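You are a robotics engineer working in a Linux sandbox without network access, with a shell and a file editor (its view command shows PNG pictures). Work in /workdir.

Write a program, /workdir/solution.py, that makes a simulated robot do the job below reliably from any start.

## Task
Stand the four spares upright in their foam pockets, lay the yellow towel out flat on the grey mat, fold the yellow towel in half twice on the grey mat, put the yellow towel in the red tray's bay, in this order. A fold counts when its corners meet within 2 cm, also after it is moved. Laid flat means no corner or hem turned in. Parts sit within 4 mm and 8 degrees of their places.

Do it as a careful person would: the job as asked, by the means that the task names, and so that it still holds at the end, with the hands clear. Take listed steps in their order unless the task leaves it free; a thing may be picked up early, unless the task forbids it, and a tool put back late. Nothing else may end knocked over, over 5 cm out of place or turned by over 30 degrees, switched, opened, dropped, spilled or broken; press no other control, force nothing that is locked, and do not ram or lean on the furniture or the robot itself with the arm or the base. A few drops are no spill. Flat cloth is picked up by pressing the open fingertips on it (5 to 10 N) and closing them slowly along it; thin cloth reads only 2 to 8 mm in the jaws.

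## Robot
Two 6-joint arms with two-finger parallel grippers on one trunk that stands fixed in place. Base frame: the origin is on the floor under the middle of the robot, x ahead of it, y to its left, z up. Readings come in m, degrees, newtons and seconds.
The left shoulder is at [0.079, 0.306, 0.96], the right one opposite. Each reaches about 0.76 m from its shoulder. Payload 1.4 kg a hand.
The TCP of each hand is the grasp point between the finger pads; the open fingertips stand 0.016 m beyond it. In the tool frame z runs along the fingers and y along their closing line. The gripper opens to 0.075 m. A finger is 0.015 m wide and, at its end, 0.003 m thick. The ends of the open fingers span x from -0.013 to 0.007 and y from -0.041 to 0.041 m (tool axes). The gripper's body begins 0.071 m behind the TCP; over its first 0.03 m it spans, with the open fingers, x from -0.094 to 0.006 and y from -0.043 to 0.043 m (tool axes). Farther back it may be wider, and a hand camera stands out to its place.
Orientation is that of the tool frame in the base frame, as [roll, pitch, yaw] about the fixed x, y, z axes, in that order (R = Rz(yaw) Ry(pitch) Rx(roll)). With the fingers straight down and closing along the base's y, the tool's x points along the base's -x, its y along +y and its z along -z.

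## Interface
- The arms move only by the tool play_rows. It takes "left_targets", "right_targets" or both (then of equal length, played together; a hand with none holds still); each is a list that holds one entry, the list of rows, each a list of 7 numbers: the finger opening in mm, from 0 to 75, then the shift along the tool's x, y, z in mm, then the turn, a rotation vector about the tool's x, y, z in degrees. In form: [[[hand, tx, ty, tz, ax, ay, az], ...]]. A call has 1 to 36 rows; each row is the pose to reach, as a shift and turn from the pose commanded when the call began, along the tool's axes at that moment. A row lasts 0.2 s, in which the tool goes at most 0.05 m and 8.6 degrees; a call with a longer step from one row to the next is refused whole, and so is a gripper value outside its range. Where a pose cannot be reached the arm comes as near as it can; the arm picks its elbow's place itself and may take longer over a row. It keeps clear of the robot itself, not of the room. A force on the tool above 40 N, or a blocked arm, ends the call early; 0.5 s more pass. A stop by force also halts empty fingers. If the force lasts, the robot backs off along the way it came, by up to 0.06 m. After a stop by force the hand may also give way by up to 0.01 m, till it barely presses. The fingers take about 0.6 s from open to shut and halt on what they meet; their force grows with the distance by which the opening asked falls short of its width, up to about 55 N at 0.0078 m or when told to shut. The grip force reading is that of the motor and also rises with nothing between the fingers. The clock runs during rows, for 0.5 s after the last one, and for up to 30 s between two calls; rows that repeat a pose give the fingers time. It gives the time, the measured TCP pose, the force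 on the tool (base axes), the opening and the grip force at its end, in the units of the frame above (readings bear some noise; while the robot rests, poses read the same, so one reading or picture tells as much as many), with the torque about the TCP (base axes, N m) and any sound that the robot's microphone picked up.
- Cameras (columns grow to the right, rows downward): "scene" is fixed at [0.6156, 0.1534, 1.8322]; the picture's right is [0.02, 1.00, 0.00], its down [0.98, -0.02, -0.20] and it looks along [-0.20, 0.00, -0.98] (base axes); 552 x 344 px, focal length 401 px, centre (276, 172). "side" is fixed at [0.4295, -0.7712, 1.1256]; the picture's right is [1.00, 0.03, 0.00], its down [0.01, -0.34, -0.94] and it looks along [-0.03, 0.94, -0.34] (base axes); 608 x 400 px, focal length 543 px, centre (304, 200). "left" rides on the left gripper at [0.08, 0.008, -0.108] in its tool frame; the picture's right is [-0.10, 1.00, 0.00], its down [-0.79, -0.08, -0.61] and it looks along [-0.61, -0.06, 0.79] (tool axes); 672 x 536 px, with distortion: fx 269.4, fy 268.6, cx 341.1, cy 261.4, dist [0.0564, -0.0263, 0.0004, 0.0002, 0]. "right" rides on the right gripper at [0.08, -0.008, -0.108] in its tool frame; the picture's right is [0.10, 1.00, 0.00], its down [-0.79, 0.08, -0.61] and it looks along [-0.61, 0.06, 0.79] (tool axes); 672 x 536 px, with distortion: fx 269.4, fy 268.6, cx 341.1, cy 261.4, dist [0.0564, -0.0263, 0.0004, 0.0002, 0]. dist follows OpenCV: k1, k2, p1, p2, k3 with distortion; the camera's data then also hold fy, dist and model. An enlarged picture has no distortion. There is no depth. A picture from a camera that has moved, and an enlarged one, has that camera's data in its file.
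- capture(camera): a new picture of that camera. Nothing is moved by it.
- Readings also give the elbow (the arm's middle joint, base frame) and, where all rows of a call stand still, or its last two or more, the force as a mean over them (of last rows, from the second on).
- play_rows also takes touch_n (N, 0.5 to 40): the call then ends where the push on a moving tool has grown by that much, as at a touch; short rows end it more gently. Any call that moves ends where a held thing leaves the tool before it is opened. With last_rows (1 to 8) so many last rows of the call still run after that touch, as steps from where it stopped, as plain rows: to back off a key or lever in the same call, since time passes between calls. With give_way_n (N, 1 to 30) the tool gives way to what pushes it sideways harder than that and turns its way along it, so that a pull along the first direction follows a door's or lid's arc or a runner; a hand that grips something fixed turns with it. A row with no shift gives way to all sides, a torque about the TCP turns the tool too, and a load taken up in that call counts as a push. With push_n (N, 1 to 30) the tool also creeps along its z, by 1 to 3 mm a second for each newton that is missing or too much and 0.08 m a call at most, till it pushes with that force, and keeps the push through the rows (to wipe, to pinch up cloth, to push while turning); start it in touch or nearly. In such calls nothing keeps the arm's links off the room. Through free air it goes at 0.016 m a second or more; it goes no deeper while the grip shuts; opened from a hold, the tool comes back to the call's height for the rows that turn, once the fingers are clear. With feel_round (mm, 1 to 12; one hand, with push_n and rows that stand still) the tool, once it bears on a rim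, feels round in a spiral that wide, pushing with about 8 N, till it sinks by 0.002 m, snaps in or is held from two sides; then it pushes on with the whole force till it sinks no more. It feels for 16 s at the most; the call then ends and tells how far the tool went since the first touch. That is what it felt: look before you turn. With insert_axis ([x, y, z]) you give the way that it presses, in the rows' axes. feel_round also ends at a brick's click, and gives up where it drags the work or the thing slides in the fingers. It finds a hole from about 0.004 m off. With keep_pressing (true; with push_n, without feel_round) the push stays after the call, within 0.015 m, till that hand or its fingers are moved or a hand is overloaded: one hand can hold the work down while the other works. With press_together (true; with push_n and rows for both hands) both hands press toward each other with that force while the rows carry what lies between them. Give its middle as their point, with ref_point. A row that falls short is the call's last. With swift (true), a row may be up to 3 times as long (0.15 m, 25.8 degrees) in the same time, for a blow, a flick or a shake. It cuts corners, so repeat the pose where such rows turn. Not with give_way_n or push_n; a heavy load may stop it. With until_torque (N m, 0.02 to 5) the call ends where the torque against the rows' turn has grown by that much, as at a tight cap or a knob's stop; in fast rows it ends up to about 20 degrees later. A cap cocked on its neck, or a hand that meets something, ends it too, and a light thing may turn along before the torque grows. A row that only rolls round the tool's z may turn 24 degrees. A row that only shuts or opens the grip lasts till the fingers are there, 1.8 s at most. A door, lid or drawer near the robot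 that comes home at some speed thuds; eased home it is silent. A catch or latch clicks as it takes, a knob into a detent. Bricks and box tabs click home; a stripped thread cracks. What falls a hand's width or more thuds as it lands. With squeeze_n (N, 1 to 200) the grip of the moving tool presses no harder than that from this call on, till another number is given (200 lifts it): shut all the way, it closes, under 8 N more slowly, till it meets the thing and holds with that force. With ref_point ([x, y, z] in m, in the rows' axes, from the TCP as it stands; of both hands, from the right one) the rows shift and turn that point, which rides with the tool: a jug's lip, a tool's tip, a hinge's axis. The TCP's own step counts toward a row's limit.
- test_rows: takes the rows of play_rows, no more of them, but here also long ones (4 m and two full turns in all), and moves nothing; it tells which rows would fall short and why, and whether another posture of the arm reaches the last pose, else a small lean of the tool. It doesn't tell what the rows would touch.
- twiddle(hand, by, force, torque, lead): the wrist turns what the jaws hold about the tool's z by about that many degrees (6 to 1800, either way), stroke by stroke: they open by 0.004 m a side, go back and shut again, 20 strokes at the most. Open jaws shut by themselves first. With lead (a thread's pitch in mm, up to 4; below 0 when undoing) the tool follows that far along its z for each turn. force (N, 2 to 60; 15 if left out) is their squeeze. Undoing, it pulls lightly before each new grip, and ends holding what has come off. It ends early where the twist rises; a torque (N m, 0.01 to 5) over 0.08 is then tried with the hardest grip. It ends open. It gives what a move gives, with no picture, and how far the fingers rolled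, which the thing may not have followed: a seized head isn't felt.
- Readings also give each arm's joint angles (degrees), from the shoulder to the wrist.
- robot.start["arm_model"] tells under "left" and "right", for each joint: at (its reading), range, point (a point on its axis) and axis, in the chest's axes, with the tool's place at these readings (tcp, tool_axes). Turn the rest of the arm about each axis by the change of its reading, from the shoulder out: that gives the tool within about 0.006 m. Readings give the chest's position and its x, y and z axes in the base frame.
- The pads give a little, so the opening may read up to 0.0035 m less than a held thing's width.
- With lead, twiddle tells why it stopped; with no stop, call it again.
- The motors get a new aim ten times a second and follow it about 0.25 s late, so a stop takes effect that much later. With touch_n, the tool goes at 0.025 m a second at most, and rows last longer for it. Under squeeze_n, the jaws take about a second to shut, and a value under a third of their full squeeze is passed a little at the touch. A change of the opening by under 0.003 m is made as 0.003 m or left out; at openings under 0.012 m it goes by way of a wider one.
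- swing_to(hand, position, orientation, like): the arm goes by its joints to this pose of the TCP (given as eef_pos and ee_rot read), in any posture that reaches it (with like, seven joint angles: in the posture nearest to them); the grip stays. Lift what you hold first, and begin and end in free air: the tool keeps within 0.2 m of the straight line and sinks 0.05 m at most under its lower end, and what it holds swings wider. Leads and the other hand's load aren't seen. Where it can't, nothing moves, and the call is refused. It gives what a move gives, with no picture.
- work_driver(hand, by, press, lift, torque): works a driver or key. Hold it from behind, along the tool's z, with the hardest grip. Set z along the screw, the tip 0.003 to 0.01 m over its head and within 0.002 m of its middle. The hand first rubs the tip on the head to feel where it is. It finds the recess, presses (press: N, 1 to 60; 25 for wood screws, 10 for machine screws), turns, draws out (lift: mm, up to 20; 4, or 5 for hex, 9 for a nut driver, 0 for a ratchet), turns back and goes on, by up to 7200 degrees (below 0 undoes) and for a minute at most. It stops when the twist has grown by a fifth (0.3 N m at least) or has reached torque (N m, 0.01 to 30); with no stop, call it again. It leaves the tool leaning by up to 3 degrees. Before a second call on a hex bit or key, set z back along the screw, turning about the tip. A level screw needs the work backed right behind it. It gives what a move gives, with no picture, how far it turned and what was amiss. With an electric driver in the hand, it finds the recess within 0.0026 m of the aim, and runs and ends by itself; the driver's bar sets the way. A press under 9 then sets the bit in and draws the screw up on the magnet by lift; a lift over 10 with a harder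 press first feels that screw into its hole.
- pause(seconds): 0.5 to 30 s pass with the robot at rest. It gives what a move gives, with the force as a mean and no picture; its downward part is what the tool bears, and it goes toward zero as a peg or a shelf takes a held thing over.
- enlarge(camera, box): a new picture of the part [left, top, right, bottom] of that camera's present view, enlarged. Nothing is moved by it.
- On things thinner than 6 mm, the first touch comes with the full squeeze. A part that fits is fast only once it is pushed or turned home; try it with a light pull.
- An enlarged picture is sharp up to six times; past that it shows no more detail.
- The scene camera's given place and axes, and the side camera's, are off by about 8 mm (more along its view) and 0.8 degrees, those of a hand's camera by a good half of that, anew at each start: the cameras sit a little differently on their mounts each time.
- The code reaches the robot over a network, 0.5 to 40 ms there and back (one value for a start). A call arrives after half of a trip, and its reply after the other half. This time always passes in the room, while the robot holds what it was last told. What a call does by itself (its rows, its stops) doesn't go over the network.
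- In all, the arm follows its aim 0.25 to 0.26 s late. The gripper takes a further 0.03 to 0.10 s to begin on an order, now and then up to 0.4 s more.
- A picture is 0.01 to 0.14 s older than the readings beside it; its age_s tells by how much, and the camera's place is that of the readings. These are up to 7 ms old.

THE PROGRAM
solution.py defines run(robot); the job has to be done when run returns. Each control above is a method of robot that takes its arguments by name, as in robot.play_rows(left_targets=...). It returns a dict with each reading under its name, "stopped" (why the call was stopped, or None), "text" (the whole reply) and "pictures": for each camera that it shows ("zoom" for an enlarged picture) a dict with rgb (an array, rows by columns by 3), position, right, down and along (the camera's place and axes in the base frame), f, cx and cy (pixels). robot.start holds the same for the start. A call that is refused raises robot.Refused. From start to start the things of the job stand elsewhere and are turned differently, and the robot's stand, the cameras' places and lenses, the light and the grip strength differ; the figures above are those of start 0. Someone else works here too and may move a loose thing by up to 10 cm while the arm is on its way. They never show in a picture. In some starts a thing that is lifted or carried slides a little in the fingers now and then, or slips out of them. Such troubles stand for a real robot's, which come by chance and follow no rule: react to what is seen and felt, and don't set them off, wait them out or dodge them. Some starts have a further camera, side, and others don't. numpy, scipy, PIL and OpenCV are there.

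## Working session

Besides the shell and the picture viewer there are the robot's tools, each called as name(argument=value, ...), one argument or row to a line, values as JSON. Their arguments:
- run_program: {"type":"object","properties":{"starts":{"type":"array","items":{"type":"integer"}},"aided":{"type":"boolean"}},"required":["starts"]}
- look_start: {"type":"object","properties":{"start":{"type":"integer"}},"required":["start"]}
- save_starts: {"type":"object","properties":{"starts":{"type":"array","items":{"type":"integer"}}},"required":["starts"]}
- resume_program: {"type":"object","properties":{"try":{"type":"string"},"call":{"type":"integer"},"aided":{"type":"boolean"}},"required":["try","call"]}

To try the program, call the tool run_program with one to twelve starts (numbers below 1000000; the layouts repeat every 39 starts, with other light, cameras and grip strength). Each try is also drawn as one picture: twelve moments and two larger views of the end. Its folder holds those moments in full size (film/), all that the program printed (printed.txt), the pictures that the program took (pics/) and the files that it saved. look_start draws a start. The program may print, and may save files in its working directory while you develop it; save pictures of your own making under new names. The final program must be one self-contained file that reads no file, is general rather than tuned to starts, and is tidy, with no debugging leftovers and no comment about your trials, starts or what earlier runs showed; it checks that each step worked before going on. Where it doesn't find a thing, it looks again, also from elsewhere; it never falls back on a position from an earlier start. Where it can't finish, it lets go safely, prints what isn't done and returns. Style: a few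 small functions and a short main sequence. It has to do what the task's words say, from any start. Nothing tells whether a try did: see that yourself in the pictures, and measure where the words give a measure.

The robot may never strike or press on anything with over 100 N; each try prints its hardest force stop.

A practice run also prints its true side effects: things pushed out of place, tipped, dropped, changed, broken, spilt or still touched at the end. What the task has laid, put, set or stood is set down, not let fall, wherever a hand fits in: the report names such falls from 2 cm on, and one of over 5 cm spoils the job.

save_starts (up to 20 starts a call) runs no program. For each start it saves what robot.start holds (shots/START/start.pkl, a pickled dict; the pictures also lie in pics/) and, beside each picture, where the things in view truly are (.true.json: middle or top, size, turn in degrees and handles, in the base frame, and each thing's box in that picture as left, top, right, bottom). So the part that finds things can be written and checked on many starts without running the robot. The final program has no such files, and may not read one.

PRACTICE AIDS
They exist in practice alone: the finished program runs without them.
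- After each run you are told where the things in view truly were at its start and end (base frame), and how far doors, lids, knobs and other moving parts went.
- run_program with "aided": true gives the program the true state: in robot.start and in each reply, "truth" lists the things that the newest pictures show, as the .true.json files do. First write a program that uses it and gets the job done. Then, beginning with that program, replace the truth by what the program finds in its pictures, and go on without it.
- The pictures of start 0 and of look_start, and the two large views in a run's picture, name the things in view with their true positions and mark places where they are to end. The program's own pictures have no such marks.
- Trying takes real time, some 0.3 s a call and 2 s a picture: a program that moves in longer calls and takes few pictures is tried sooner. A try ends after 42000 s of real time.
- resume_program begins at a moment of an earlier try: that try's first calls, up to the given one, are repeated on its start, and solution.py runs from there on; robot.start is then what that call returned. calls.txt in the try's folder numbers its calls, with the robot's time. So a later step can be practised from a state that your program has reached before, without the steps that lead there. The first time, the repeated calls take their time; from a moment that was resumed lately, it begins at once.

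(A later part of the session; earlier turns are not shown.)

```bash
cd /workdir; ls; wc -l src/*.py dev/aid.py; cat solution.py; cat dev/aid.py
```

```text
dev
mont.py
pics
runs
shots
solution.py
src
start0
v
   127 src/a_base.py
   220 src/b_sight.py
   341 src/c_arm.py
    65 src/d_room.py
   186 src/e_spare_sight.py
   136 src/f_spare_plans.py
   263 src/g_spare_moves.py
    77 src/h_outline.py
   189 src/i_cloth.py
   173 src/j_towel.py
   114 src/k_folds.py
    55 src/l_main.py
    53 dev/aid.py
  1999 total
import glob, traceback
for _f in sorted(glob.glob('/workdir/src/[a-z]_*.py'))+['/workdir/dev/aid.py']: exec(compile(open(_f).read(),_f,'exec'))
def run(robot):
    rig=revive(robot,'021_start16',61); note('WALL',time.ctime(),P)
    try:
        o=see_towel(rig); note('STEP stow'); stow(rig,o); o=see_towel(rig); is_folded(o,BUNDLE); note('STOW outside',rig.bench.bay.outside(o.points).max())
    except Exception: note('END',traceback.format_exc())
    note('END',rig.t,time.ctime())
LOOKS=True
def which(robot):
    import glob,json
    p=robot.start['pictures']; f=p.get('scene',p.get('zoom'))['position']
    for d in glob.glob('/workdir/shots/*/pics/000_scene.json'):
        if np.allclose(json.load(open(d))['position'],f,atol=1e-4): return int(d.split('/')[3])
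def to_bench(rig,P):
    M=np.array(rig.truth['grey mat']['top']); return rig.bench.mat.centre+(np.array(P)-M)@rig.bench.mat.axes.T
def report(rig,o):
    b=o.box(); s=f"box {(b.size*1000).round()} at {((b.centre-rig.bench.mat.centre)[:2]*1000).round()} yaw {np.degrees(b.yaw):.1f} area {o.area/np.prod(TOWEL_SIZE):.3f}"
    t=getattr(rig,'truth',{}).get('yellow towel')
    if t:
        C=to_bench(rig,t['own_corners']); s+=f" TRUE {np.round((C-rig.bench.mat.centre)*1000).astype(int).tolist()} open {t['lies_open']} d01,12,23,30,02,13={[round(1000*norm((C[i]-C[j])[:2])) for i,j in ((0,1),(1,2),(2,3),(3,0),(0,2),(1,3))]}"
    note('TOWEL',rig.kept,rig.t,s)
def rel(rig,p): return np.round((p-rig.bench.mat.centre)*1000).astype(int).tolist()
def glance(rig,tag):
    rig.call('enlarge',camera='scene',box=[0,0,*rig.scene['rgb'].shape[1::-1]])
    t=getattr(rig,'truth',{}).get('yellow towel')
    if t: note('GLANCE',tag,rig.t,rel(rig,to_bench(rig,t['own_corners'])),{h:(rel(rig,a.pose[0]),a.width) for h,a in rig.arm.items() if a.opening==0})
def true_part(rig,name):
    t=rig.truth[name]; return to_bench(rig,t['centre']),t
LIMIT=600; TRIALS=4; MIN_TRIALS=1; RNG=np.random.default_rng(); P=dict(gap=.007,press=7.0,push=3.0,scoop=.44,loose=.001,tab1=.018,short1={'left':.004,'right':.011},reach1=.235,arch1=((.2,.5),(.5,.48),(.78,.3),(.93,.15)),lean1=.5,end1=.011,
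  inset2=.018,tab2=.023,short2=.009,aside2=0.0,reach2=.33,arch2=((.2,.3),(.5,.5),(.75,.38),(.93,.14)),lean2=.95,end2=.019,
  inset3=.022,tab3=.040,undo=.005,lean3=.78,goal3=0.008,lifting=((.2,.36),(.45,.8),(.55,1.38)),laying=((.95,1.38),(.95,1.05),(.85,.88),(.5,.58),(.1,.24),(0,.12)),pat=.024,patn=4.0,under=.012,excess=.022,fill=.86)
TN={'crimp box':'crimp box','flux jar':'flux jar','solder reel':'small solder reel','capacitor':'white run capacitor'}
def tell(rig,tag,spare=None):
    for s in [spare] if spare else rig.spares:
        t=getattr(rig,'truth',{}).get(TN[s.name]); line=f"{tag} {s.name} t={rig.t} "
        if s.pose: line+=f"at {s.pose[0].round(3)} tilt {np.degrees(tilt(s.pose[1][:,2])):.1f} seat {((s.pose[0]-s.seat(rig.bench.foam.pose)[0])*1000).round(1)} {s.seated}"
        else: line+='NOT FOUND'
        if t and 'grey mat' in rig.truth:
            c=to_bench(rig,t['centre']); line+=f" | true tilt {t['tilt']} foot {t['foot_top_z'][0]}"
            line+=f" err {((s.pose[0]+s.pose[1][:,2]*(.003 if s.name=='capacitor' else 0)-c)*1000).round(1)}" if s.pose else f" at {c}"
        note('SPARE',line)
def trial_report(move,foam,toe,way,before,n):
    s,a=move.spare,move.arm; off,R=compose(inverse(s.seat(foam)),s.pose); w=move.target[1]@unit(toe); t=getattr(move.rig,'truth',{}).get(TN[s.name],{})
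    note('TRIAL',s.name.split()[-1],'ok' if s.is_sunk(foam) else 'BAD',f"true {t.get('foot_top_z',[0])[0]} {t.get('tilt')} sq {s.squeeze} dirtool {np.degrees(bearing(a.pose[1].T@w)):.0f} dirout {np.degrees((bearing(w)-bearing(a.pose[0]-a.base)+np.pi)%(2*np.pi)-np.pi):.0f} n {n} dz {1000*(a.pose[0]-way[-1][0])[2]:.1f} off {(off*1000).round(1)} tilt {np.degrees(tilt(R[:,2])):.1f} yaw {np.degrees(np.arcsin(R[0,1])):.1f} slip {np.degrees(norm(angle_of(before[1].T@move.grasp[1])[:2])):.1f}")
def revive(robot,run,n):
    """A rig for a resumed try, from the n-th kept view of that run."""
    k=pickle.load(open(glob.glob(f'/workdir/runs/{run}/v{n:03d}_*.pkl')[0],'rb')); now=robot.start; r=copy.copy(robot)
    class R:
        start=pickle.load(open(f"/workdir/shots/{run.split('start')[1]}/start.pkl",'rb'))
        def __getattr__(s,name): return getattr(robot,name)
    rig=Rig(R()); B=rig.bench=Bench.__new__(Bench); B.eye=k['bench']['eye']; rig.kept=n; rig.truth=k['truth']; rig.t=k['t']
    for name in ('mat','tray','board'): setattr(B,name,Rect(*k['bench'][name]))
    v=View(rig.scene,B.eye); B.grey=v.find_grey(B.mat.centre,0.42)
    for h,a in rig.arm.items():
        a.error=k['arms'][h]['error']; a.true=Chain(a.start,h,a.error[:12]); a.doubt=spread([.005]*6,[.002]*3,[.002]*3,[.0005]*3,[.002]*3)
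    rig.call('pause',seconds=0.5)
    for h,a in rig.arm.items():
        p,Rm=a.command=raised(a.reading,0.005); a.opening=a.width
        rig.call('swing_to',hand=h,position=(p-FINGERTIP*Rm[:,2]).tolist(),like=a.angles,orientation=Rotation.from_matrix(Rm).as_euler('xyz',degrees=True).tolist()); a.aim=a.pose; a.q_seen=a.q
    rig.terrain=Terrain(B,rig.spares); return rig
```

```bash
cd /workdir; cat src/a_base.py src/b_sight.py
```

```text
"""Stands four spares in their foam pockets, then spreads, folds and stows the yellow towel."""
import copy
import functools
import itertools

import cv2
import numpy as np
from scipy import ndimage
from scipy.optimize import lsq_linear
from scipy.spatial.transform import Rotation
import pickle, time  #dbg
LOG = []  #dbg
def note(*words):  #dbg
    if not LOG: LOG.append(open('log.txt', 'a', buffering=1)); np.set_printoptions(precision=4, suppress=True, linewidth=220)  #dbg
    print(*words, file=LOG[0])  #dbg

HANDS = ("left", "right")
SIDE, OTHER = {"left": 1, "right": -1}, {"left": "right", "right": "left"}
X, Y, Z = np.eye(3)

# Sizes in metres.
TABLE, TABLE_SIZE, TABLE_SHIFT = 0.735, (0.58, 1.2), 0.05
MAT_SIZE = (0.45, 0.70)
TRAY_SIZE, TRAY_RIM = (0.36, 0.23), TABLE + 0.030
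BAY_SIZE, BAY_SHIFT, BAY_FLOOR = (0.27, 0.224), 0.042, TABLE + 0.004
FOAM_SIZE, FOAM_SHIFT, FOAM_TOP, POCKET_FLOOR = (0.084, 0.224), -0.135, TABLE + 0.020, TABLE + 0.006
BOARD_SIZE, BOARD_TOP = (0.32, 0.13), TABLE + 0.009
DECK_SIZE, DECK_TOP, TRAVEL = (0.35, 0.88), 0.865, 0.91
FINGERTIP = 0.016


class Trouble(Exception):
    """A step could not be done."""


# ---------------------------------------------------------------- geometry

def norm(v):
    return float(np.linalg.norm(v))


def first(items):
    return items[0]


def unit(v):
    return np.asarray(v, float) / max(norm(v), 1e-9)


def turn(vector):
    return cv2.Rodrigues(np.asarray(vector, float))[0]


def angle_of(R):
    return Rotation.from_matrix(R).as_rotvec()


def aligned(a, b):
    """The least turn that brings direction a to direction b."""
    return turn(unit(np.cross(a, b)) * np.arctan2(norm(np.cross(a, b)), a @ b))


def heading(yaw):
    return np.array([np.cos(yaw), np.sin(yaw), 0.0])


def bearing(v):
    return float(np.arctan2(v[1], v[0]))


def at_height(p, z):
    return np.array([p[0], p[1], z], float)


def tilt(axis):
    return float(np.arccos(np.clip(axis[2], -1, 1)))


def compose(a, b):
    """Pose b, which is given in the frame of pose a, in the base frame."""
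    return a[0] + a[1] @ b[0], a[1] @ b[1]


def inverse(pose):
    return -pose[1].T @ pose[0], pose[1].T


def placed(pose, points):
    return pose[0] + points @ pose[1].T


def raised(pose, height):
    return pose[0] + height * Z, pose[1]


def shifted(pose, change, pivot):
    """A pose moved by change[:3] and turned about the pivot by change[3:]."""
    Q = turn(change[3:])
    return pivot + change[:3] + Q @ (pose[0] - pivot), Q @ pose[1]


def hand_down(closing, pitch=0.0):
    """The tool with its fingers down and closing along a level line, pitched about that line."""
    y = unit(at_height(closing, 0))
    return turn(-y * pitch) @ np.c_[np.cross(y, -Z), y, -Z]


class Rect:
    """A level rectangle; its first axis points along yaw."""

    def __init__(self, centre, yaw, size):
        self.centre, self.yaw, self.size = np.array(centre, float), yaw, np.array(size, float)
        self.axes = turn(Z * yaw)
        self.pose = self.centre, self.axes

    def point(self, a, b, up=0.0):
        return self.centre + self.axes @ [a, b, up]

    def local(self, points):
        return (np.asarray(points) - self.centre) @ self.axes

    def outside(self, points):
        """How far points lie beyond the outline; negative inside."""
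        return (np.abs(self.local(points)[..., :2]) - self.size / 2).max(-1)

    def corners(self):
        return np.array([self.point(*self.size * signs / 2) for signs in ((-1, -1), (1, -1), (1, 1), (-1, 1))])


# ---------------------------------------------------------------- pictures

GREY, DARK, WHITE, WOOD, RED, PALE, YELLOW, AMBER, GREEN, NAVY, BLUE, UNSEEN = (1 << i for i in range(12))
DULL, ANY = GREY | DARK | WHITE, UNSEEN - 1


class View:
    """A picture with its camera, and a colour class for each pixel."""

    def __init__(self, picture, pose=None):
        self.picture, self.rgb = picture, picture["rgb"].astype(np.float32)
        self.pose = pose or self.stated_pose(picture)
        self.focal = np.array([picture["f"], picture.get("fy", picture["f"])])
        self.middle = np.array([picture["cx"], picture["cy"]]) - 0.5
        self.dist = np.array(picture.get("dist", np.zeros(5)), float)
        self.limit = np.array(self.rgb.shape[1::-1]) - 1

    @staticmethod
    def stated_pose(picture):
        u, _, v = np.linalg.svd(np.c_[picture["right"], picture["down"], picture["along"]])
        return np.array(picture["position"], float), u @ v

    def project(self, points, pose=None):
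        eye, R = pose or self.pose
        P = (np.asarray(points, float) - eye) @ R
        flat = np.clip(P[..., :2] / np.maximum(P[..., 2:], 1e-6), -3, 3)
        x, y = flat[..., 0], flat[..., 1]
        r = np.minimum(x * x + y * y, 2.8)
        k1, k2, p1, p2, _ = self.dist
        g = 1 + k1 * r + k2 * r * r
        bent = [x * g + 2 * p1 * x * y + p2 * (r + 2 * x * x), y * g + p1 * (r + 2 * y * y) + 2 * p2 * x * y]
        return np.stack(bent, -1) * self.focal + self.middle

    def rays(self, pixels):
        K = np.array([[self.focal[0], 0, self.middle[0]], [0, self.focal[1], self.middle[1]], [0, 0, 1]])
        flat = cv2.undistortPoints(np.asarray(pixels, float).reshape(-1, 1, 2), K, self.dist).reshape(-1, 2)
        return np.c_[flat, np.ones(len(flat))] @ self.pose[1].T

    def on_level(self, pixels, z):
        rays = self.rays(pixels)
        return self.pose[0] + rays * ((z - self.pose[0][2]) / rays[:, 2])[:, None]

    def holds(self, pixels, margin=0):
        return ((pixels >= margin) & (pixels <= self.limit - margin)).all(-1)

    def sample(self, image, pixels):
        at = np.asarray(pixels, np.float32)
        grid = at.reshape(-1, at.shape[-2], 2)
        values = cv2.remap(image, grid[..., 0], grid[..., 1], cv2.INTER_LINEAR, borderMode=cv2.BORDER_REPLICATE)
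        return values.reshape(at.shape[:-1] + image.shape[2:])

    def classes_at(self, pixels):
        i = np.clip(np.rint(pixels), 0, self.limit).astype(int)
        return np.where(self.holds(pixels), self.classes[i[..., 1], i[..., 0]], UNSEEN)

    def tones(self):
        light = np.log(cv2.GaussianBlur(self.rgb, (0, 0), 0.8) + 4)
        return np.dstack([light[..., 0] - light[..., 1], light[..., 2] - light[..., 1], light[..., 1]])

    def find_grey(self, centre, size):
        """The tone of the mat, which is sought in a square round the centre."""
        pixels = self.project(level_grid(centre, (size, size), 0.016).reshape(-1, 3))
        seen = self.sample(self.tones(), pixels)[self.holds(pixels)]
        seen = seen[(np.abs(seen[:, 0] + 0.06) < 0.15) & (seen[:, 1] > -0.08) & (seen[:, 1] < 0.4)]
        if len(seen) < 10:
            raise Trouble("the mat is not in view")
        return np.median(seen[seen[:, 2] > np.percentile(seen[:, 2], 90) - 0.45], 0)

    def classify(self, grey):
        """Sorts the pixels by their colour relative to that of the mat."""
        self.grey, self.tone = grey, self.tones() - np.float32(grey)
        red, blue, bright = self.tone.transpose(2, 0, 1)
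        rules = {RED: (red > 0.5) & (blue > -0.5) & (bright + red > -1.2), YELLOW: (blue < -0.6) & (red > 0.05),
                 AMBER: (blue < -0.47) & (red > 0.25), GREEN: (red < -0.45) & (blue < -0.25),
                 BLUE: (blue > 0.3) & (blue + 0.55 * red > 0.21) | (blue > 0.42),
                 NAVY: (blue > 0.18) & (red < -0.13), DARK: bright < -0.8, PALE: (red < -0.06) & (blue < -0.05),
                 WOOD: (blue < -0.19) & (red > 0.04), WHITE: (blue < 0.25 * (bright - 0.3).clip(-0.2)) & (red < 0.14)}
        self.classes = np.select(list(rules.values()), list(rules), GREY).astype(np.int16)
        return self

    def edge_offsets(self, pixels, normals, inner, outer, reach):
        """How far along each normal the picture changes from the inner colours to the outer ones.

        Where these are the same, it has to get brighter."""
        steps = np.arange(-reach - 4, reach + 5)
        probes = pixels[:, None] + steps[None, :, None] * normals[:, None]
        classes, colours = self.classes_at(probes), self.sample(self.rgb, probes)
        before, after = classes & inner[:, None] > 0, classes & outer[:, None] > 0
        slope = np.zeros(classes.shape)
        slope[:, 1:-1] = np.linalg.norm(colours[:, 2:] - colours[:, :-2], axis=2)
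        score = slope / (1 + (steps / (0.7 * reach + 1)) ** 2)
        score[:, 4:-4] *= before[:, 1:-7] & before[:, 2:-6] & after[:, 6:-2] & after[:, 7:-1]
        score[:, 1:-1] *= (inner != outer)[:, None] | (colours[:, 2:, 1] > colours[:, :-2, 1])
        rows, peak = np.arange(len(pixels)), score[:, 4:-4].argmax(1) + 4
        a, b, c = (slope[rows, peak + k] for k in (-1, 0, 1))
        return steps[peak] + np.clip(0.5 * (a - c) / np.minimum(a - 2 * b + c, -1e-3), -1, 1), score[rows, peak] > 3


def level_grid(centre, size, step):
    a, b = (np.arange(-s / 2, s / 2 + 1e-6, step) for s in size)
    return centre + np.stack(np.meshgrid(a, b, [0], indexing="ij"), -1)[:, :, 0]


def outline(rect, inner, outer, eye=None, heights=(TABLE,) * 4, step=0.008):
    """Edge samples of a rectangle: rows of point, step to the next, inner and outer colours.

    With an eye, the sides that face it are taken at these heights."""
    rows, corners = [], rect.corners()
    for a, b, height in zip(corners, np.roll(corners, -1, 0), heights):
        points = np.linspace(a, b, round(norm(b - a) / step + 0.1))[1:-1]
        if eye is not None and (eye - a) @ np.cross(b - a, Z) > 0:
            points[:, 2] = height
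        rows.append(np.c_[points, np.tile([*(points[1] - points[0]), inner, outer], (len(points), 1))])
    return np.vstack(rows)


def tray_edges(tray, eye, step=0.008):
    foam = Rect(at_height(tray.point(FOAM_SHIFT, 0), FOAM_TOP), tray.yaw, FOAM_SIZE)
    return np.vstack([outline(tray, RED, DULL | WOOD, eye, step=step),
                      outline(foam, DULL, RED, eye, (TRAY_RIM, BAY_FLOOR, TRAY_RIM, TRAY_RIM), step)])


def fit_edges(view, model, prior, reaches):
    """Finds the parameters with which model(parameters), a camera pose and edge samples, fits the view.

    Returns them with their covariance and the indices of the samples that agree."""
    x, stiffness = np.zeros(len(prior)), np.linalg.inv(prior)
    for reach in reaches:
        pose, edges = model(x)
        pixels = view.project(edges[:, :3], pose)
        along = view.project(edges[:, :3] + 0.1 * edges[:, 3:6], pose) - pixels
        normals = along[:, ::-1] * [-1, 1] / np.linalg.norm(along, axis=1, keepdims=True).clip(1e-9)
        offsets, found = view.edge_offsets(pixels, normals, *edges[:, 6:].T.astype(int), reach)
        nudged = (model(x + d) for d in np.eye(len(x)) * 1e-6)
        moves = [((view.project(e[:, :3], p) - pixels) * normals).sum(1) / 1e-6 for p, e in nudged]
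        misfit, J, step = -offsets[found], np.transpose(moves)[found], np.zeros(len(x))
        for share in (0.5, 0.35, 0.25, 0.18, 0.18):
            error, scale = misfit + J @ step, max(0.6, reach * share)
            weight = 1 / (2 * scale * (1 + (error / scale) ** 2)) ** 2
            H = J.T @ (J * weight[:, None]) + stiffness
            step -= np.linalg.solve(H, J.T @ (weight * error) + stiffness @ (x + step))
        x = x + step
    return x, np.linalg.inv(H), np.flatnonzero(found)[np.abs(misfit + J @ step) < 0.4 * reach]


def spread(*sigmas):
    return np.diag(np.hstack(sigmas).astype(float) ** 2)


def find_rect(view, size, z, own, around):
    """The rectangle of this size, in front of the robot, that best holds its own colours within the others."""
    step, rim = 0.005, 7
    centre = np.array([0.45, 0.1, z])
    cells = np.rint(np.array(size) / step).astype(int)
    best = -np.inf, None
    for yaw in np.radians(np.arange(-87, 91, 3)):
        grid = centre + level_grid(np.zeros(3), (1.4, 1.4), step) @ turn(Z * yaw).T
        classes = view.classes_at(view.project(grid))
        score = ((classes & own > 0).astype(np.float32) - (classes & around > 0)) * (grid[..., 0] > 0.17)
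        inside, ringed = (cv2.boxFilter(score, -1, tuple((cells + k)[::-1].tolist()), normalize=False,
                                        borderType=cv2.BORDER_CONSTANT) for k in (0, 2 * rim))
        total = inside - (ringed - inside).clip(0) - 0.7 * (ringed - inside).clip(max=0)
        peak = np.unravel_index(total.argmax(), total.shape)
        if total[peak] > best[0]:
            best = total[peak], Rect(grid[peak], yaw, size)
    return best[1]


class Bench:
    """Where the mat, the tray and the board lie, and where the scene camera truly is."""

    def __init__(self, picture):
        view = View(picture)
        view.classify(view.find_grey([0.45, 0.1, TABLE], 0.5))
        self.mat = find_rect(view, MAT_SIZE, TABLE, GREY, WOOD)
        self.grey = view.classify(view.find_grey(self.mat.centre, 0.42)).grey
        self.eye = view.pose
        self.find_loose(view)
        self.refine(view, camera=1.0)

    def follow(self, view):
        """Finds the tray and the board anew if a scene view no longer shows them where they were."""
        strange = [np.mean(view.classes_at(view.project(placed(rect.pose, level_grid(0 * Z, rect.size, 0.01))))
                           & (WOOD | GREY) > 0) for rect in (self.bay, self.board)]
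        if strange[0] > 0.1 or strange[1] > 0.15:
            note("MOVED", strange)  #dbg
            self.find_loose(view)
        self.refine(view, camera=0.01)

    def find_loose(self, view):
        self.tray = find_rect(view, TRAY_SIZE, TRAY_RIM, RED, GREY | WOOD)
        self.board = find_rect(view, BOARD_SIZE, BOARD_TOP, PALE, GREY | WOOD)

    @property
    def foam(self):
        return Rect(at_height(self.tray.point(FOAM_SHIFT, 0), FOAM_TOP), self.tray.yaw, FOAM_SIZE)

    @property
    def bay(self):
        return Rect(at_height(self.tray.point(BAY_SHIFT, 0), BAY_FLOOR), self.tray.yaw, BAY_SIZE)

    def edges(self, eye, rects=None):
        mat, tray, board = rects or (self.mat, self.tray, self.board)
        return np.vstack([outline(mat, DULL, WOOD), outline(board, PALE | WHITE, GREY | DARK | WOOD),
                          tray_edges(tray, eye)])

    def refine(self, view, camera):
        def guess(x):
            rects = [Rect(r.centre + [a, b, 0], r.yaw + c, r.size)
                     for r, (a, b, c) in zip((self.mat, self.tray, self.board), x[6:].reshape(3, 3))]
            return shifted(self.eye, x[:6], self.eye[0]), rects

        def model(x):
            pose, rects = guess(x)
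            return pose, self.edges(self.eye[0], rects)

        prior = spread([0.01 * camera] * 3, [0.014 * camera] * 3, [0.02, 0.02, 0.05] * 3)
        self.eye, (self.mat, self.tray, self.board) = guess(fit_edges(view, model, prior, (12, 8, 5, 3, 3))[0])
```

```bash
cd /workdir; cat src/c_arm.py
```

```text
# ---------------------------------------------------------------- arms

JOINTS = [0, 1, 3, 4, 5, 6]
BACKLASH = np.radians([0.22, 0.0, 0.0, 0.2, 0.0, 0.47])
SLACK = np.radians([0.3, 1.32, 0.95, 0.8, 0.5, 0.5]) + BACKLASH  # how far a joint trails its command
STIFFNESS = np.array([80.0, 80.0, 80.0, 10.0, 10.0, 10.0])       # N m per radian


class Chain:
    """The kinematics of one arm, up to the middle between its fingertips."""

    def __init__(self, start, hand, error=np.zeros(12)):
        model, chest = start["arm_model"][hand], np.array(start["chest position"])
        points, axes = np.array(model["point"])[JOINTS] + chest, np.array(model["axis"])[JOINTS]
        tool = Rotation.from_matrix(np.transpose(model["tool_axes"])).as_matrix()
        self.home = np.radians(model["at"])[JOINTS] - error[:6]
        self.range = np.radians(model["range"])[JOINTS].T
        self.safe = self.range + np.radians([[1, 1, 20, 1, 1, 1], [-1] * 6])
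        self.easy = self.range + np.radians([[4, 4, 30, 4, 4, 4], [-4] * 6])
        self.tip = shifted((model["tcp"] + chest + FINGERTIP * tool[:, 2], tool), error[6:], points[0])
        self.points = np.array([shifted((p, tool), error[6:], points[0])[0] for p in points])
        self.axes = np.array([turn(error[9:]) @ unit(a) for a in axes])

    def pose(self, q):
        """The fingertip pose at these joint angles, and its Jacobian."""
        R, t, points, axes = np.eye(3), np.zeros(3), [], []
        for point, axis, angle in zip(self.points, self.axes, q - self.home):
            points.append(R @ point + t)
            axes.append(R @ axis)
            R = R @ turn(axis * angle)
            t = points[-1] - R @ point
        p = R @ self.tip[0] + t
        return (p, R @ self.tip[1]), np.c_[np.cross(axes, p - points), axes].T

    def solve(self, goal, q=None, limits=None):
        """Joint angles that reach the goal's position and, as nearly as the arm can, its orientation."""
        low, high = self.easy if limits is None else limits
        q = np.clip(self.guess(goal) if q is None else q, low, high)
        for weights in np.repeat([[1.0, 0.02], [1.0, 0.007]], 3, axis=1):
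            for _ in range(30):
                (p, R), J = self.pose(q)
                error = np.r_[weights * np.r_[goal[0] - p, angle_of(goal[1] @ R.T)], np.zeros(6)]
                slopes = np.r_[J * weights[:, None], 0.07 * weights[3] * np.eye(6)]
                step = lsq_linear(slopes, error, (low - q, high - q), "bvls").x
                q = q + step * min(1, 0.3 / (np.abs(step).max() + 1e-9))
                if np.abs(step).max() < 3e-4:
                    break
        return q

    def guess(self, goal):
        q = np.radians([0.0, 45, 80, 50, 90, 0])
        q[0] = bearing(goal[0] - self.points[0]) * self.axes[0, 2]
        (_, R), J = self.pose(q)
        q[5] = angle_of(goal[1] @ R.T) @ J[3:, 5]
        return q


class Arm:
    """One arm: its readings, what it was last told, and what its camera has shown of its errors."""

    def __init__(self, start, hand):
        self.start, self.hand = start, hand
        self.stated = self.true = Chain(start, hand)
        self.base = self.stated.points[0]
        # Errors of the six joints, of the base's pose and of the camera's mount.
        self.error = np.zeros(18)
        self.doubt = spread([0.015] + [0.035] * 5, [0.015, 0.015, 0.004], [0.004, 0.004, 0.012],
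                            [0.005] * 3, [0.006] * 3)
        self.play, self.strain, self.sag = np.zeros(6), np.zeros(6), np.radians([0, -0.22, -0.25, 0, 0, 0])
        self.read(start)
        self.command, self.aim, self.q_seen = self.reading, self.pose, self.q
        self.opening, self.grey = 0.075, None

    def read(self, reply):
        R = Rotation.from_euler("xyz", reply[self.hand + "_ee_rot"], degrees=True).as_matrix()
        self.reading = reply[self.hand + "_eef_pos"] + FINGERTIP * R[:, 2], R
        self.angles = [float(angle) for angle in reply[self.hand + "_joint angles"]]
        self.q = self.stated.solve(self.reading, np.radians(self.angles)[JOINTS], self.stated.range) - self.play
        self.pose = self.true.pose(self.q)[0]
        self.width, self.squeeze = reply[self.hand + "_grip_width"], reply[self.hand + "_gripper_force"]
        self.force = np.array(reply[self.hand + "_force"])

    def nearest(self, goal):
        """The pose that the arm would take for this goal."""
        return self.true.pose(self.true.solve(goal))[0]

    def reaches(self, goal, slant=0.02):
        p, R = self.nearest(goal)
        return norm(p - goal[0]) < 0.002 and norm(angle_of(R @ goal[1].T)) < slant

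    def commands(self, path, forces):
        """Poses to command so that the soft joints follow the path and press with these forces."""
        lag = self.stated.solve(self.command, self.q, self.stated.range) - self.q - self.strain - self.sag
        lag = np.clip(lag, -1.6 * SLACK, 1.6 * SLACK)
        low, high, poses = np.minimum(-SLACK, lag), np.maximum(SLACK, lag), []
        for before, q, force in zip([self.q] + path, path, forces):
            lag = np.clip(lag + 12 * (q - before), low, high)
            self.strain = self.true.pose(q)[1][:3].T @ force / STIFFNESS
            told = np.clip(q + lag + self.strain + self.sag, *(self.stated.range + [[0.01], [-0.01]]))
            poses.append(self.stated.pose(told)[0])
        self.lag, self.play = lag, BACKLASH * np.clip(lag / SLACK, -1, 1)
        return poses

    def row(self, pose, opening):
        (p0, R0), (p, R) = self.command, pose
        shift = R0.T @ (p - p0 - FINGERTIP * (R - R0)[:, 2])
        return np.r_[opening * 1000, shift * 1000, np.degrees(angle_of(R0.T @ R))].tolist()

    def camera(self, picture):
        """The camera's believed pose, and how it depends on the errors."""
        (eye, axes), (p, R) = View.stated_pose(picture), self.reading
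        mount = R.T @ (eye - p), R.T @ axes
        mount = shifted(mount, self.error[12:], mount[0])
        (p, R), J = self.true.pose(self.q)
        eye = p + R @ mount[0]
        slopes = np.c_[lever(eye - p) @ J, lever(eye - self.base), np.kron(np.eye(2), R)]
        return (eye, R @ mount[1]), slopes

    def finger_offset(self, pictures):
        """How far from their stated place, in tool axes, the pictures show the ends of the open fingers."""
        view, (p, R) = View(pictures[-1]), self.reading
        light = cv2.GaussianBlur(np.float32([picture["rgb"] for picture in pictures]).max((0, 3)), (0, 0), 0.5)
        ends = np.array([p + R @ [0.007, side * (self.width / 2 + 0.0015), 0] for side in (-1, 1)])
        patch, found = np.stack(np.meshgrid(np.arange(-30, 30, 0.25), np.arange(-26, 36, 0.25)), -1), []
        for pixel in view.project(ends):
            values = view.sample(light, pixel + patch)
            blobs = ndimage.label(values < np.percentile(values, [4, 50]).mean())[0]
            rows, columns = np.nonzero(blobs == np.bincount(blobs[-1], blobs[-1] > 0).argmax())
            found.append(pixel + [patch[0, columns[rows < rows.min() + 6], 0].mean(), patch[rows.min(), 0, 1]])
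        a, b = view.rays(found)
        depths = np.linalg.lstsq(np.c_[-a, b], ends[1] - ends[0], rcond=None)[0]
        return R.T @ (view.pose[0] + np.c_[a, b] @ depths / 2 - ends.mean(0))

    def learn_fingers(self, offset):
        slopes = np.c_[np.zeros((3, 12)), -lever(np.array([-0.075, 0, 0.124]))[:3]]
        left_over = spread([0.0006] * 3)
        self.learn(slopes, slopes @ self.doubt @ slopes.T + left_over, offset - slopes @ self.error, left_over)

    def learn(self, slopes, prior, change, left_over):
        """Kalman update from a fit that began with this prior and ended at change with left_over doubt."""
        gain = self.doubt @ slopes.T @ np.linalg.inv(prior)
        self.error = self.error + gain @ change
        self.doubt = self.doubt - gain @ (prior - left_over) @ gain.T
        self.true = Chain(self.start, self.hand, self.error[:12])
        self.pose = self.true.pose(self.q)[0]


def lever(arm):
    """How a small shift and turn about a pivot move a point at this distance from it."""
    return np.block([[np.eye(3), np.cross(np.eye(3), arm).T], [np.zeros((3, 3)), np.eye(3)]])


def between(a, b, share):
    return a[0] + (b[0] - a[0]) * share, a[1] @ turn(angle_of(a[1].T @ b[1]) * share)


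def around(base, a, b, share):
    """A point on the way from a to b, which is straight except where it would pass close to the base."""
    p = a + (b - a) * share
    out, least = at_height(p - base, 0), min(0.22, norm((a - base)[:2]), norm((b - base)[:2]))
    return p + unit(out) * max(0.0, least - norm(out))


def rows_needed(a, b):
    return max(norm(b[0] - a[0]) / 0.046, norm(angle_of(a[1].T @ b[1])) / 0.146)


class Rig:
    """The robot: moves both arms in the frame of the bench, and takes located pictures."""

    def __init__(self, robot):
        self.robot, self.t = robot, 0.0
        self.arm = {hand: Arm(robot.start, hand) for hand in HANDS}
        self.scene = robot.start["pictures"]["scene"]
        self.bench, self.terrain, self.spares, self.missed = None, None, make_spares(), []

    def call(self, control, **arguments):
        reply = getattr(self.robot, control)(**arguments)
        if "left_eef_pos" in reply:
            for arm in self.arm.values():
                arm.read(reply)
                if reply.get("stopped"):
                    arm.command, arm.strain = arm.reading, np.zeros(6)
        self.last = reply  #dbg
        self.t = reply.get("t", self.t)
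        if "truth" in reply: self.truth = {**getattr(self, "truth", {}), **{t["name"]: t for t in reply["truth"]}}  #dbg
        return reply

    def play(self, paths, openings=None, forces=None, **options):
        """Follows joint paths of equal length; returns why that was stopped, if it was."""
        count = len(next(iter(paths.values())))
        plans, rows = {}, {hand: [] for hand in paths}
        for hand, path in paths.items():
            arm = self.arm[hand]
            push = np.broadcast_to((forces or {}).get(hand, 0.0), (count, 3))
            plans[hand] = [arm.command] + arm.commands(path, push)
            arm.aim = arm.true.pose(path[-1])[0]
        for i in range(count):
            parts = int(max(rows_needed(*plan[i:i + 2]) for plan in plans.values())) + 1
            for hand, plan in plans.items():
                opening = openings[hand][i] if openings else self.arm[hand].opening
                rows[hand] += [(between(*plan[i:i + 2], (k + 1) / parts), opening) for k in range(parts)]
        while rows[hand]:
            turned = [max(norm(self.arm[h].row(*rows[h][k])[4:]) for h in rows) for k in range(len(rows[hand]))]
            length = min(36, np.argmax(np.r_[turned, 180] > 165))
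            batch, rows = {h: r[:length] for h, r in rows.items()}, {h: r[length:] for h, r in rows.items()}
            targets = {hand + "_targets": [[self.arm[hand].row(*r) for r in batch[hand]]] for hand in batch}
            reply = self.call("play_rows", **targets, **options)
            for hand in batch:
                arm = self.arm[hand]
                arm.command, arm.opening = arm.command if reply["stopped"] else batch[hand][-1][0], batch[hand][-1][1]
                if not reply["stopped"] and any(key.startswith(hand + " hand out of reach") for key in reply):
                    arm.command, arm.strain = arm.stated.pose(arm.q + arm.lag + arm.sag)[0], np.zeros(6)
                    note("SHORT", hand, [v for k, v in reply.items() if "out of reach" in k])  #dbg
            if reply["stopped"]:
                note("STOP", reply["stopped"][:110])  #dbg
                break
        for hand in paths: a = self.arm[hand]; note(f"   t={reply['t']} {hand} p={a.pose[0]} e={np.round((a.pose[0] - a.aim[0]) * 1000, 1)} r={np.degrees(angle_of(a.pose[1] @ a.aim[1].T)).round(1)} tilt={np.degrees(tilt(-a.pose[1][:, 2])):.0f} F={a.force} w={a.width} g={a.squeeze} dq={np.degrees(a.q - paths[hand][-1]).round(1)}")  #dbg
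        return reply["stopped"]

    def move(self, ways, step=0.04, swing=False, opening=None, **options):
        """Takes each hand through its poses: along straight lines, or round its base with swing."""
        ways = {hand: way if isinstance(way, list) else [way] for hand, way in ways.items()}
        paths = {hand: [self.arm[hand].q] for hand in ways}
        legs = list(zip(*ways.values()))
        for goals in legs:
            ends = {}
            for hand, goal in zip(ways, goals):
                chain = self.arm[hand].true
                ends[hand] = [(q, chain.pose(q)[0]) for q in (paths[hand][-1], chain.solve(goal))]
            length = max(max(norm(b[0] - a[0]) / step, np.abs(q1 - q0).max() / 0.14)
                         for (q0, a), (q1, b) in ends.values())
            shares = np.linspace(0, 1, int(length) + 2)[1:]
            if goals is legs[-1] and length * step > 0.012:
                shares = np.r_[shares[:-1], 1 - shares[0] * np.array([0.4, 0.12, 0])]
            for hand, ((q0, a), (q1, b)) in ends.items():
                chain = self.arm[hand].true
                for share in shares:
                    q, p = q0 + (q1 - q0) * share, a[0] + (b[0] - a[0]) * share
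                    if swing:
                        p = around(self.arm[hand].base, a[0], b[0], share)
                    paths[hand].append(chain.solve((p, chain.pose(q)[0][1]), q, chain.safe))
        for hand in ways if opening is not None else ():
            self.arm[hand].opening = opening
        return self.play({hand: path[1:] for hand, path in paths.items()}, **options)

    def travel(self, goals, height=TRAVEL, **options):
        """Goes up to a safe height, across, and down to the goals."""
        ways = {}
        for hand, (p, R) in goals.items():
            here, turned = self.arm[hand].pose
            ways[hand] = [(at_height(here, max(here[2], height)), turned), (at_height(p, max(p[2], height)), R), (p, R)]
        legs = [k for k in range(3) if k == 1 or any(
            norm(way[k][0] - (way[1][0] if k else self.arm[hand].pose[0])) > 0.005 for hand, way in ways.items())]
        return self.move({hand: [way[k] for k in legs] for hand, way in ways.items()}, 0.045, swing=True, **options)

    def settle(self, goals, tolerance=0.0015, tries=2):
        """Repeats the move until the hands have got there."""
        for _ in range(tries):
            off = {hand: goal for hand, goal in goals.items() if norm(self.arm[hand].pose[0] - goal[0]) > tolerance}
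            if not off:
                return
            self.move(off)

    def lift(self, hands, height, **options):
        return self.move({h: (self.arm[h].pose[0] + height * Z, self.arm[h].aim[1]) for h in hands}, **options)

    def grip(self, hands, opening, **options):
        targets = {hand + "_targets": [[[opening * 1000] + [0.0] * 6]] for hand in hands}
        self.call("play_rows", **targets, **options)
        for hand in hands:
            self.arm[hand].opening = opening
        note("   grip", self.t, [(self.arm[h].width, self.arm[h].squeeze) for h in hands], self.last["stopped"])  #dbg

    def park(self, hands=HANDS):
        """Swings the hands aside, out of the scene camera's view of the bench."""
        ways = {}
        for hand in hands:
            out = heading({"left": 1.33, "right": -0.26}[hand])
            goal = at_height(self.arm[hand].base + 0.22 * out, 0.98)
            if norm(self.arm[hand].pose[0] - goal) > 0.02:
                ways[hand] = goal, hand_down(np.cross(Z, out))
        if ways:
            self.travel(ways)

    def look(self, hand):
        """A picture from a hand, located on the bench by its edges; this also corrects the arm's model."""
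        arm = self.arm[hand]
        picture = self.call("capture", camera=hand)["pictures"][hand]
        drift = min(1.0, np.abs(arm.q - arm.q_seen).max() / 0.5)
        arm.doubt, arm.q_seen = arm.doubt + drift * spread([0.004] * 6, [0.001] * 3, [0] * 9), arm.q
        pose, slopes = arm.camera(picture)
        prior = slopes @ arm.doubt @ slopes.T + spread([0.0005] * 3, [0.002] * 3)
        view, edges = View(picture, pose), self.bench.edges(pose[0])
        arm.grey = view.classify(view.find_grey(self.bench.mat.centre, 0.42) if arm.grey is None else arm.grey).grey
        reaches = (48, 32, 20, 12, 6, 3) if np.trace(prior[3:, 3:]) > 0.03 ** 2 else (16, 10, 6, 3)
        change, left_over, agreeing = fit_edges(view, lambda x: (shifted(pose, x, pose[0]), edges), prior, reaches)
        before = arm.pose  #dbg
        if len(agreeing) >= 20:
            arm.learn(slopes, prior, change, left_over)
            view.pose = shifted(pose, change, pose[0])
        note("   look", hand, len(agreeing), "d", ((arm.pose[0] - before[0]) * 1000).round(1), np.degrees(change[3:]).round(1), "sd", (np.sqrt(np.diag(left_over))[:3] * 1000).round(1))  #dbg
        self.keep(picture, view, hand)  #dbg
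        return view

    def get_bearings(self):
        """Finds the bench, and from above it where each hand and its fingertips truly are."""
        self.park()
        self.bench = Bench(self.call("capture", camera="scene")["pictures"]["scene"])
        pictures = {hand: [] for hand in HANDS}
        for ahead, aside, up, twist in ((-0.1, 0.16, 0.2, 0.3), (-0.05, 0.15, 0.13, -0.3), (-0.08, 0.15, 0.11, 0.1)):
            middle = self.bench.mat.centre + [ahead, -0.03, up]
            self.move({h: (middle + SIDE[h] * aside * Y, hand_down(heading(np.pi / 2 - SIDE[h] * twist)))
                       for h in HANDS}, 0.045, swing=True, opening=0.075)
            for hand in HANDS:
                pictures[hand].append(self.look(hand).picture)
        for hand, arm in self.arm.items():
            arm.learn_fingers(arm.finger_offset(pictures[hand]))
            note("FINGERS", hand, (arm.finger_offset(pictures[hand]) * 1000).round(1))  #dbg

    def enlarge(self, camera, view, centre, radius):
        """An enlarged picture of what a camera, located by this view, sees around a point."""
        pixels = view.project(centre + radius * np.r_[view.pose[1].T[:2], -view.pose[1].T[:2]])
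        box = np.clip([pixels.min(0), pixels.max(0)], 0, view.limit + 1).round().astype(int)
        if (box[1] - box[0]).min() < 10:
            raise Trouble("a place is out of the camera's view")
        picture = self.call("enlarge", camera=camera, box=box.ravel().tolist())["pictures"]["zoom"]
        pose = view.pose[0], view.pose[1] @ View.stated_pose(view.picture)[1].T @ View.stated_pose(picture)[1]
        closer = View(picture, pose).classify(self.bench.grey if camera == "scene" else view.grey)
        self.keep(picture, closer, "zoom" if camera == "scene" else "near")  #dbg
        return closer

    def overview(self, centre, radius):
        return self.enlarge("scene", View(self.scene, self.bench.eye), centre, radius)

    def keep(self, picture, view, tag):  #dbg
        self.kept = getattr(self, "kept", 0) + 1  #dbg
        pickle.dump(dict(picture=picture, pose=view.pose, grey=view.grey, spares={s.name: s.pose for s in self.spares}, bench=dict(eye=self.bench.eye, **{n: (r.centre, r.yaw, r.size) for n, r in vars(self.bench).items() if isinstance(r, Rect)}), t=self.t, truth=getattr(self, "truth", None), arms={h: dict(pose=a.pose, reading=a.reading, width=a.width, error=a.error) for h, a in self.arm.items()}), open(f"v{self.kept:03d}_{tag}.pkl", "wb"))  #dbg
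        note("   view", self.kept, tag)  #dbg
```

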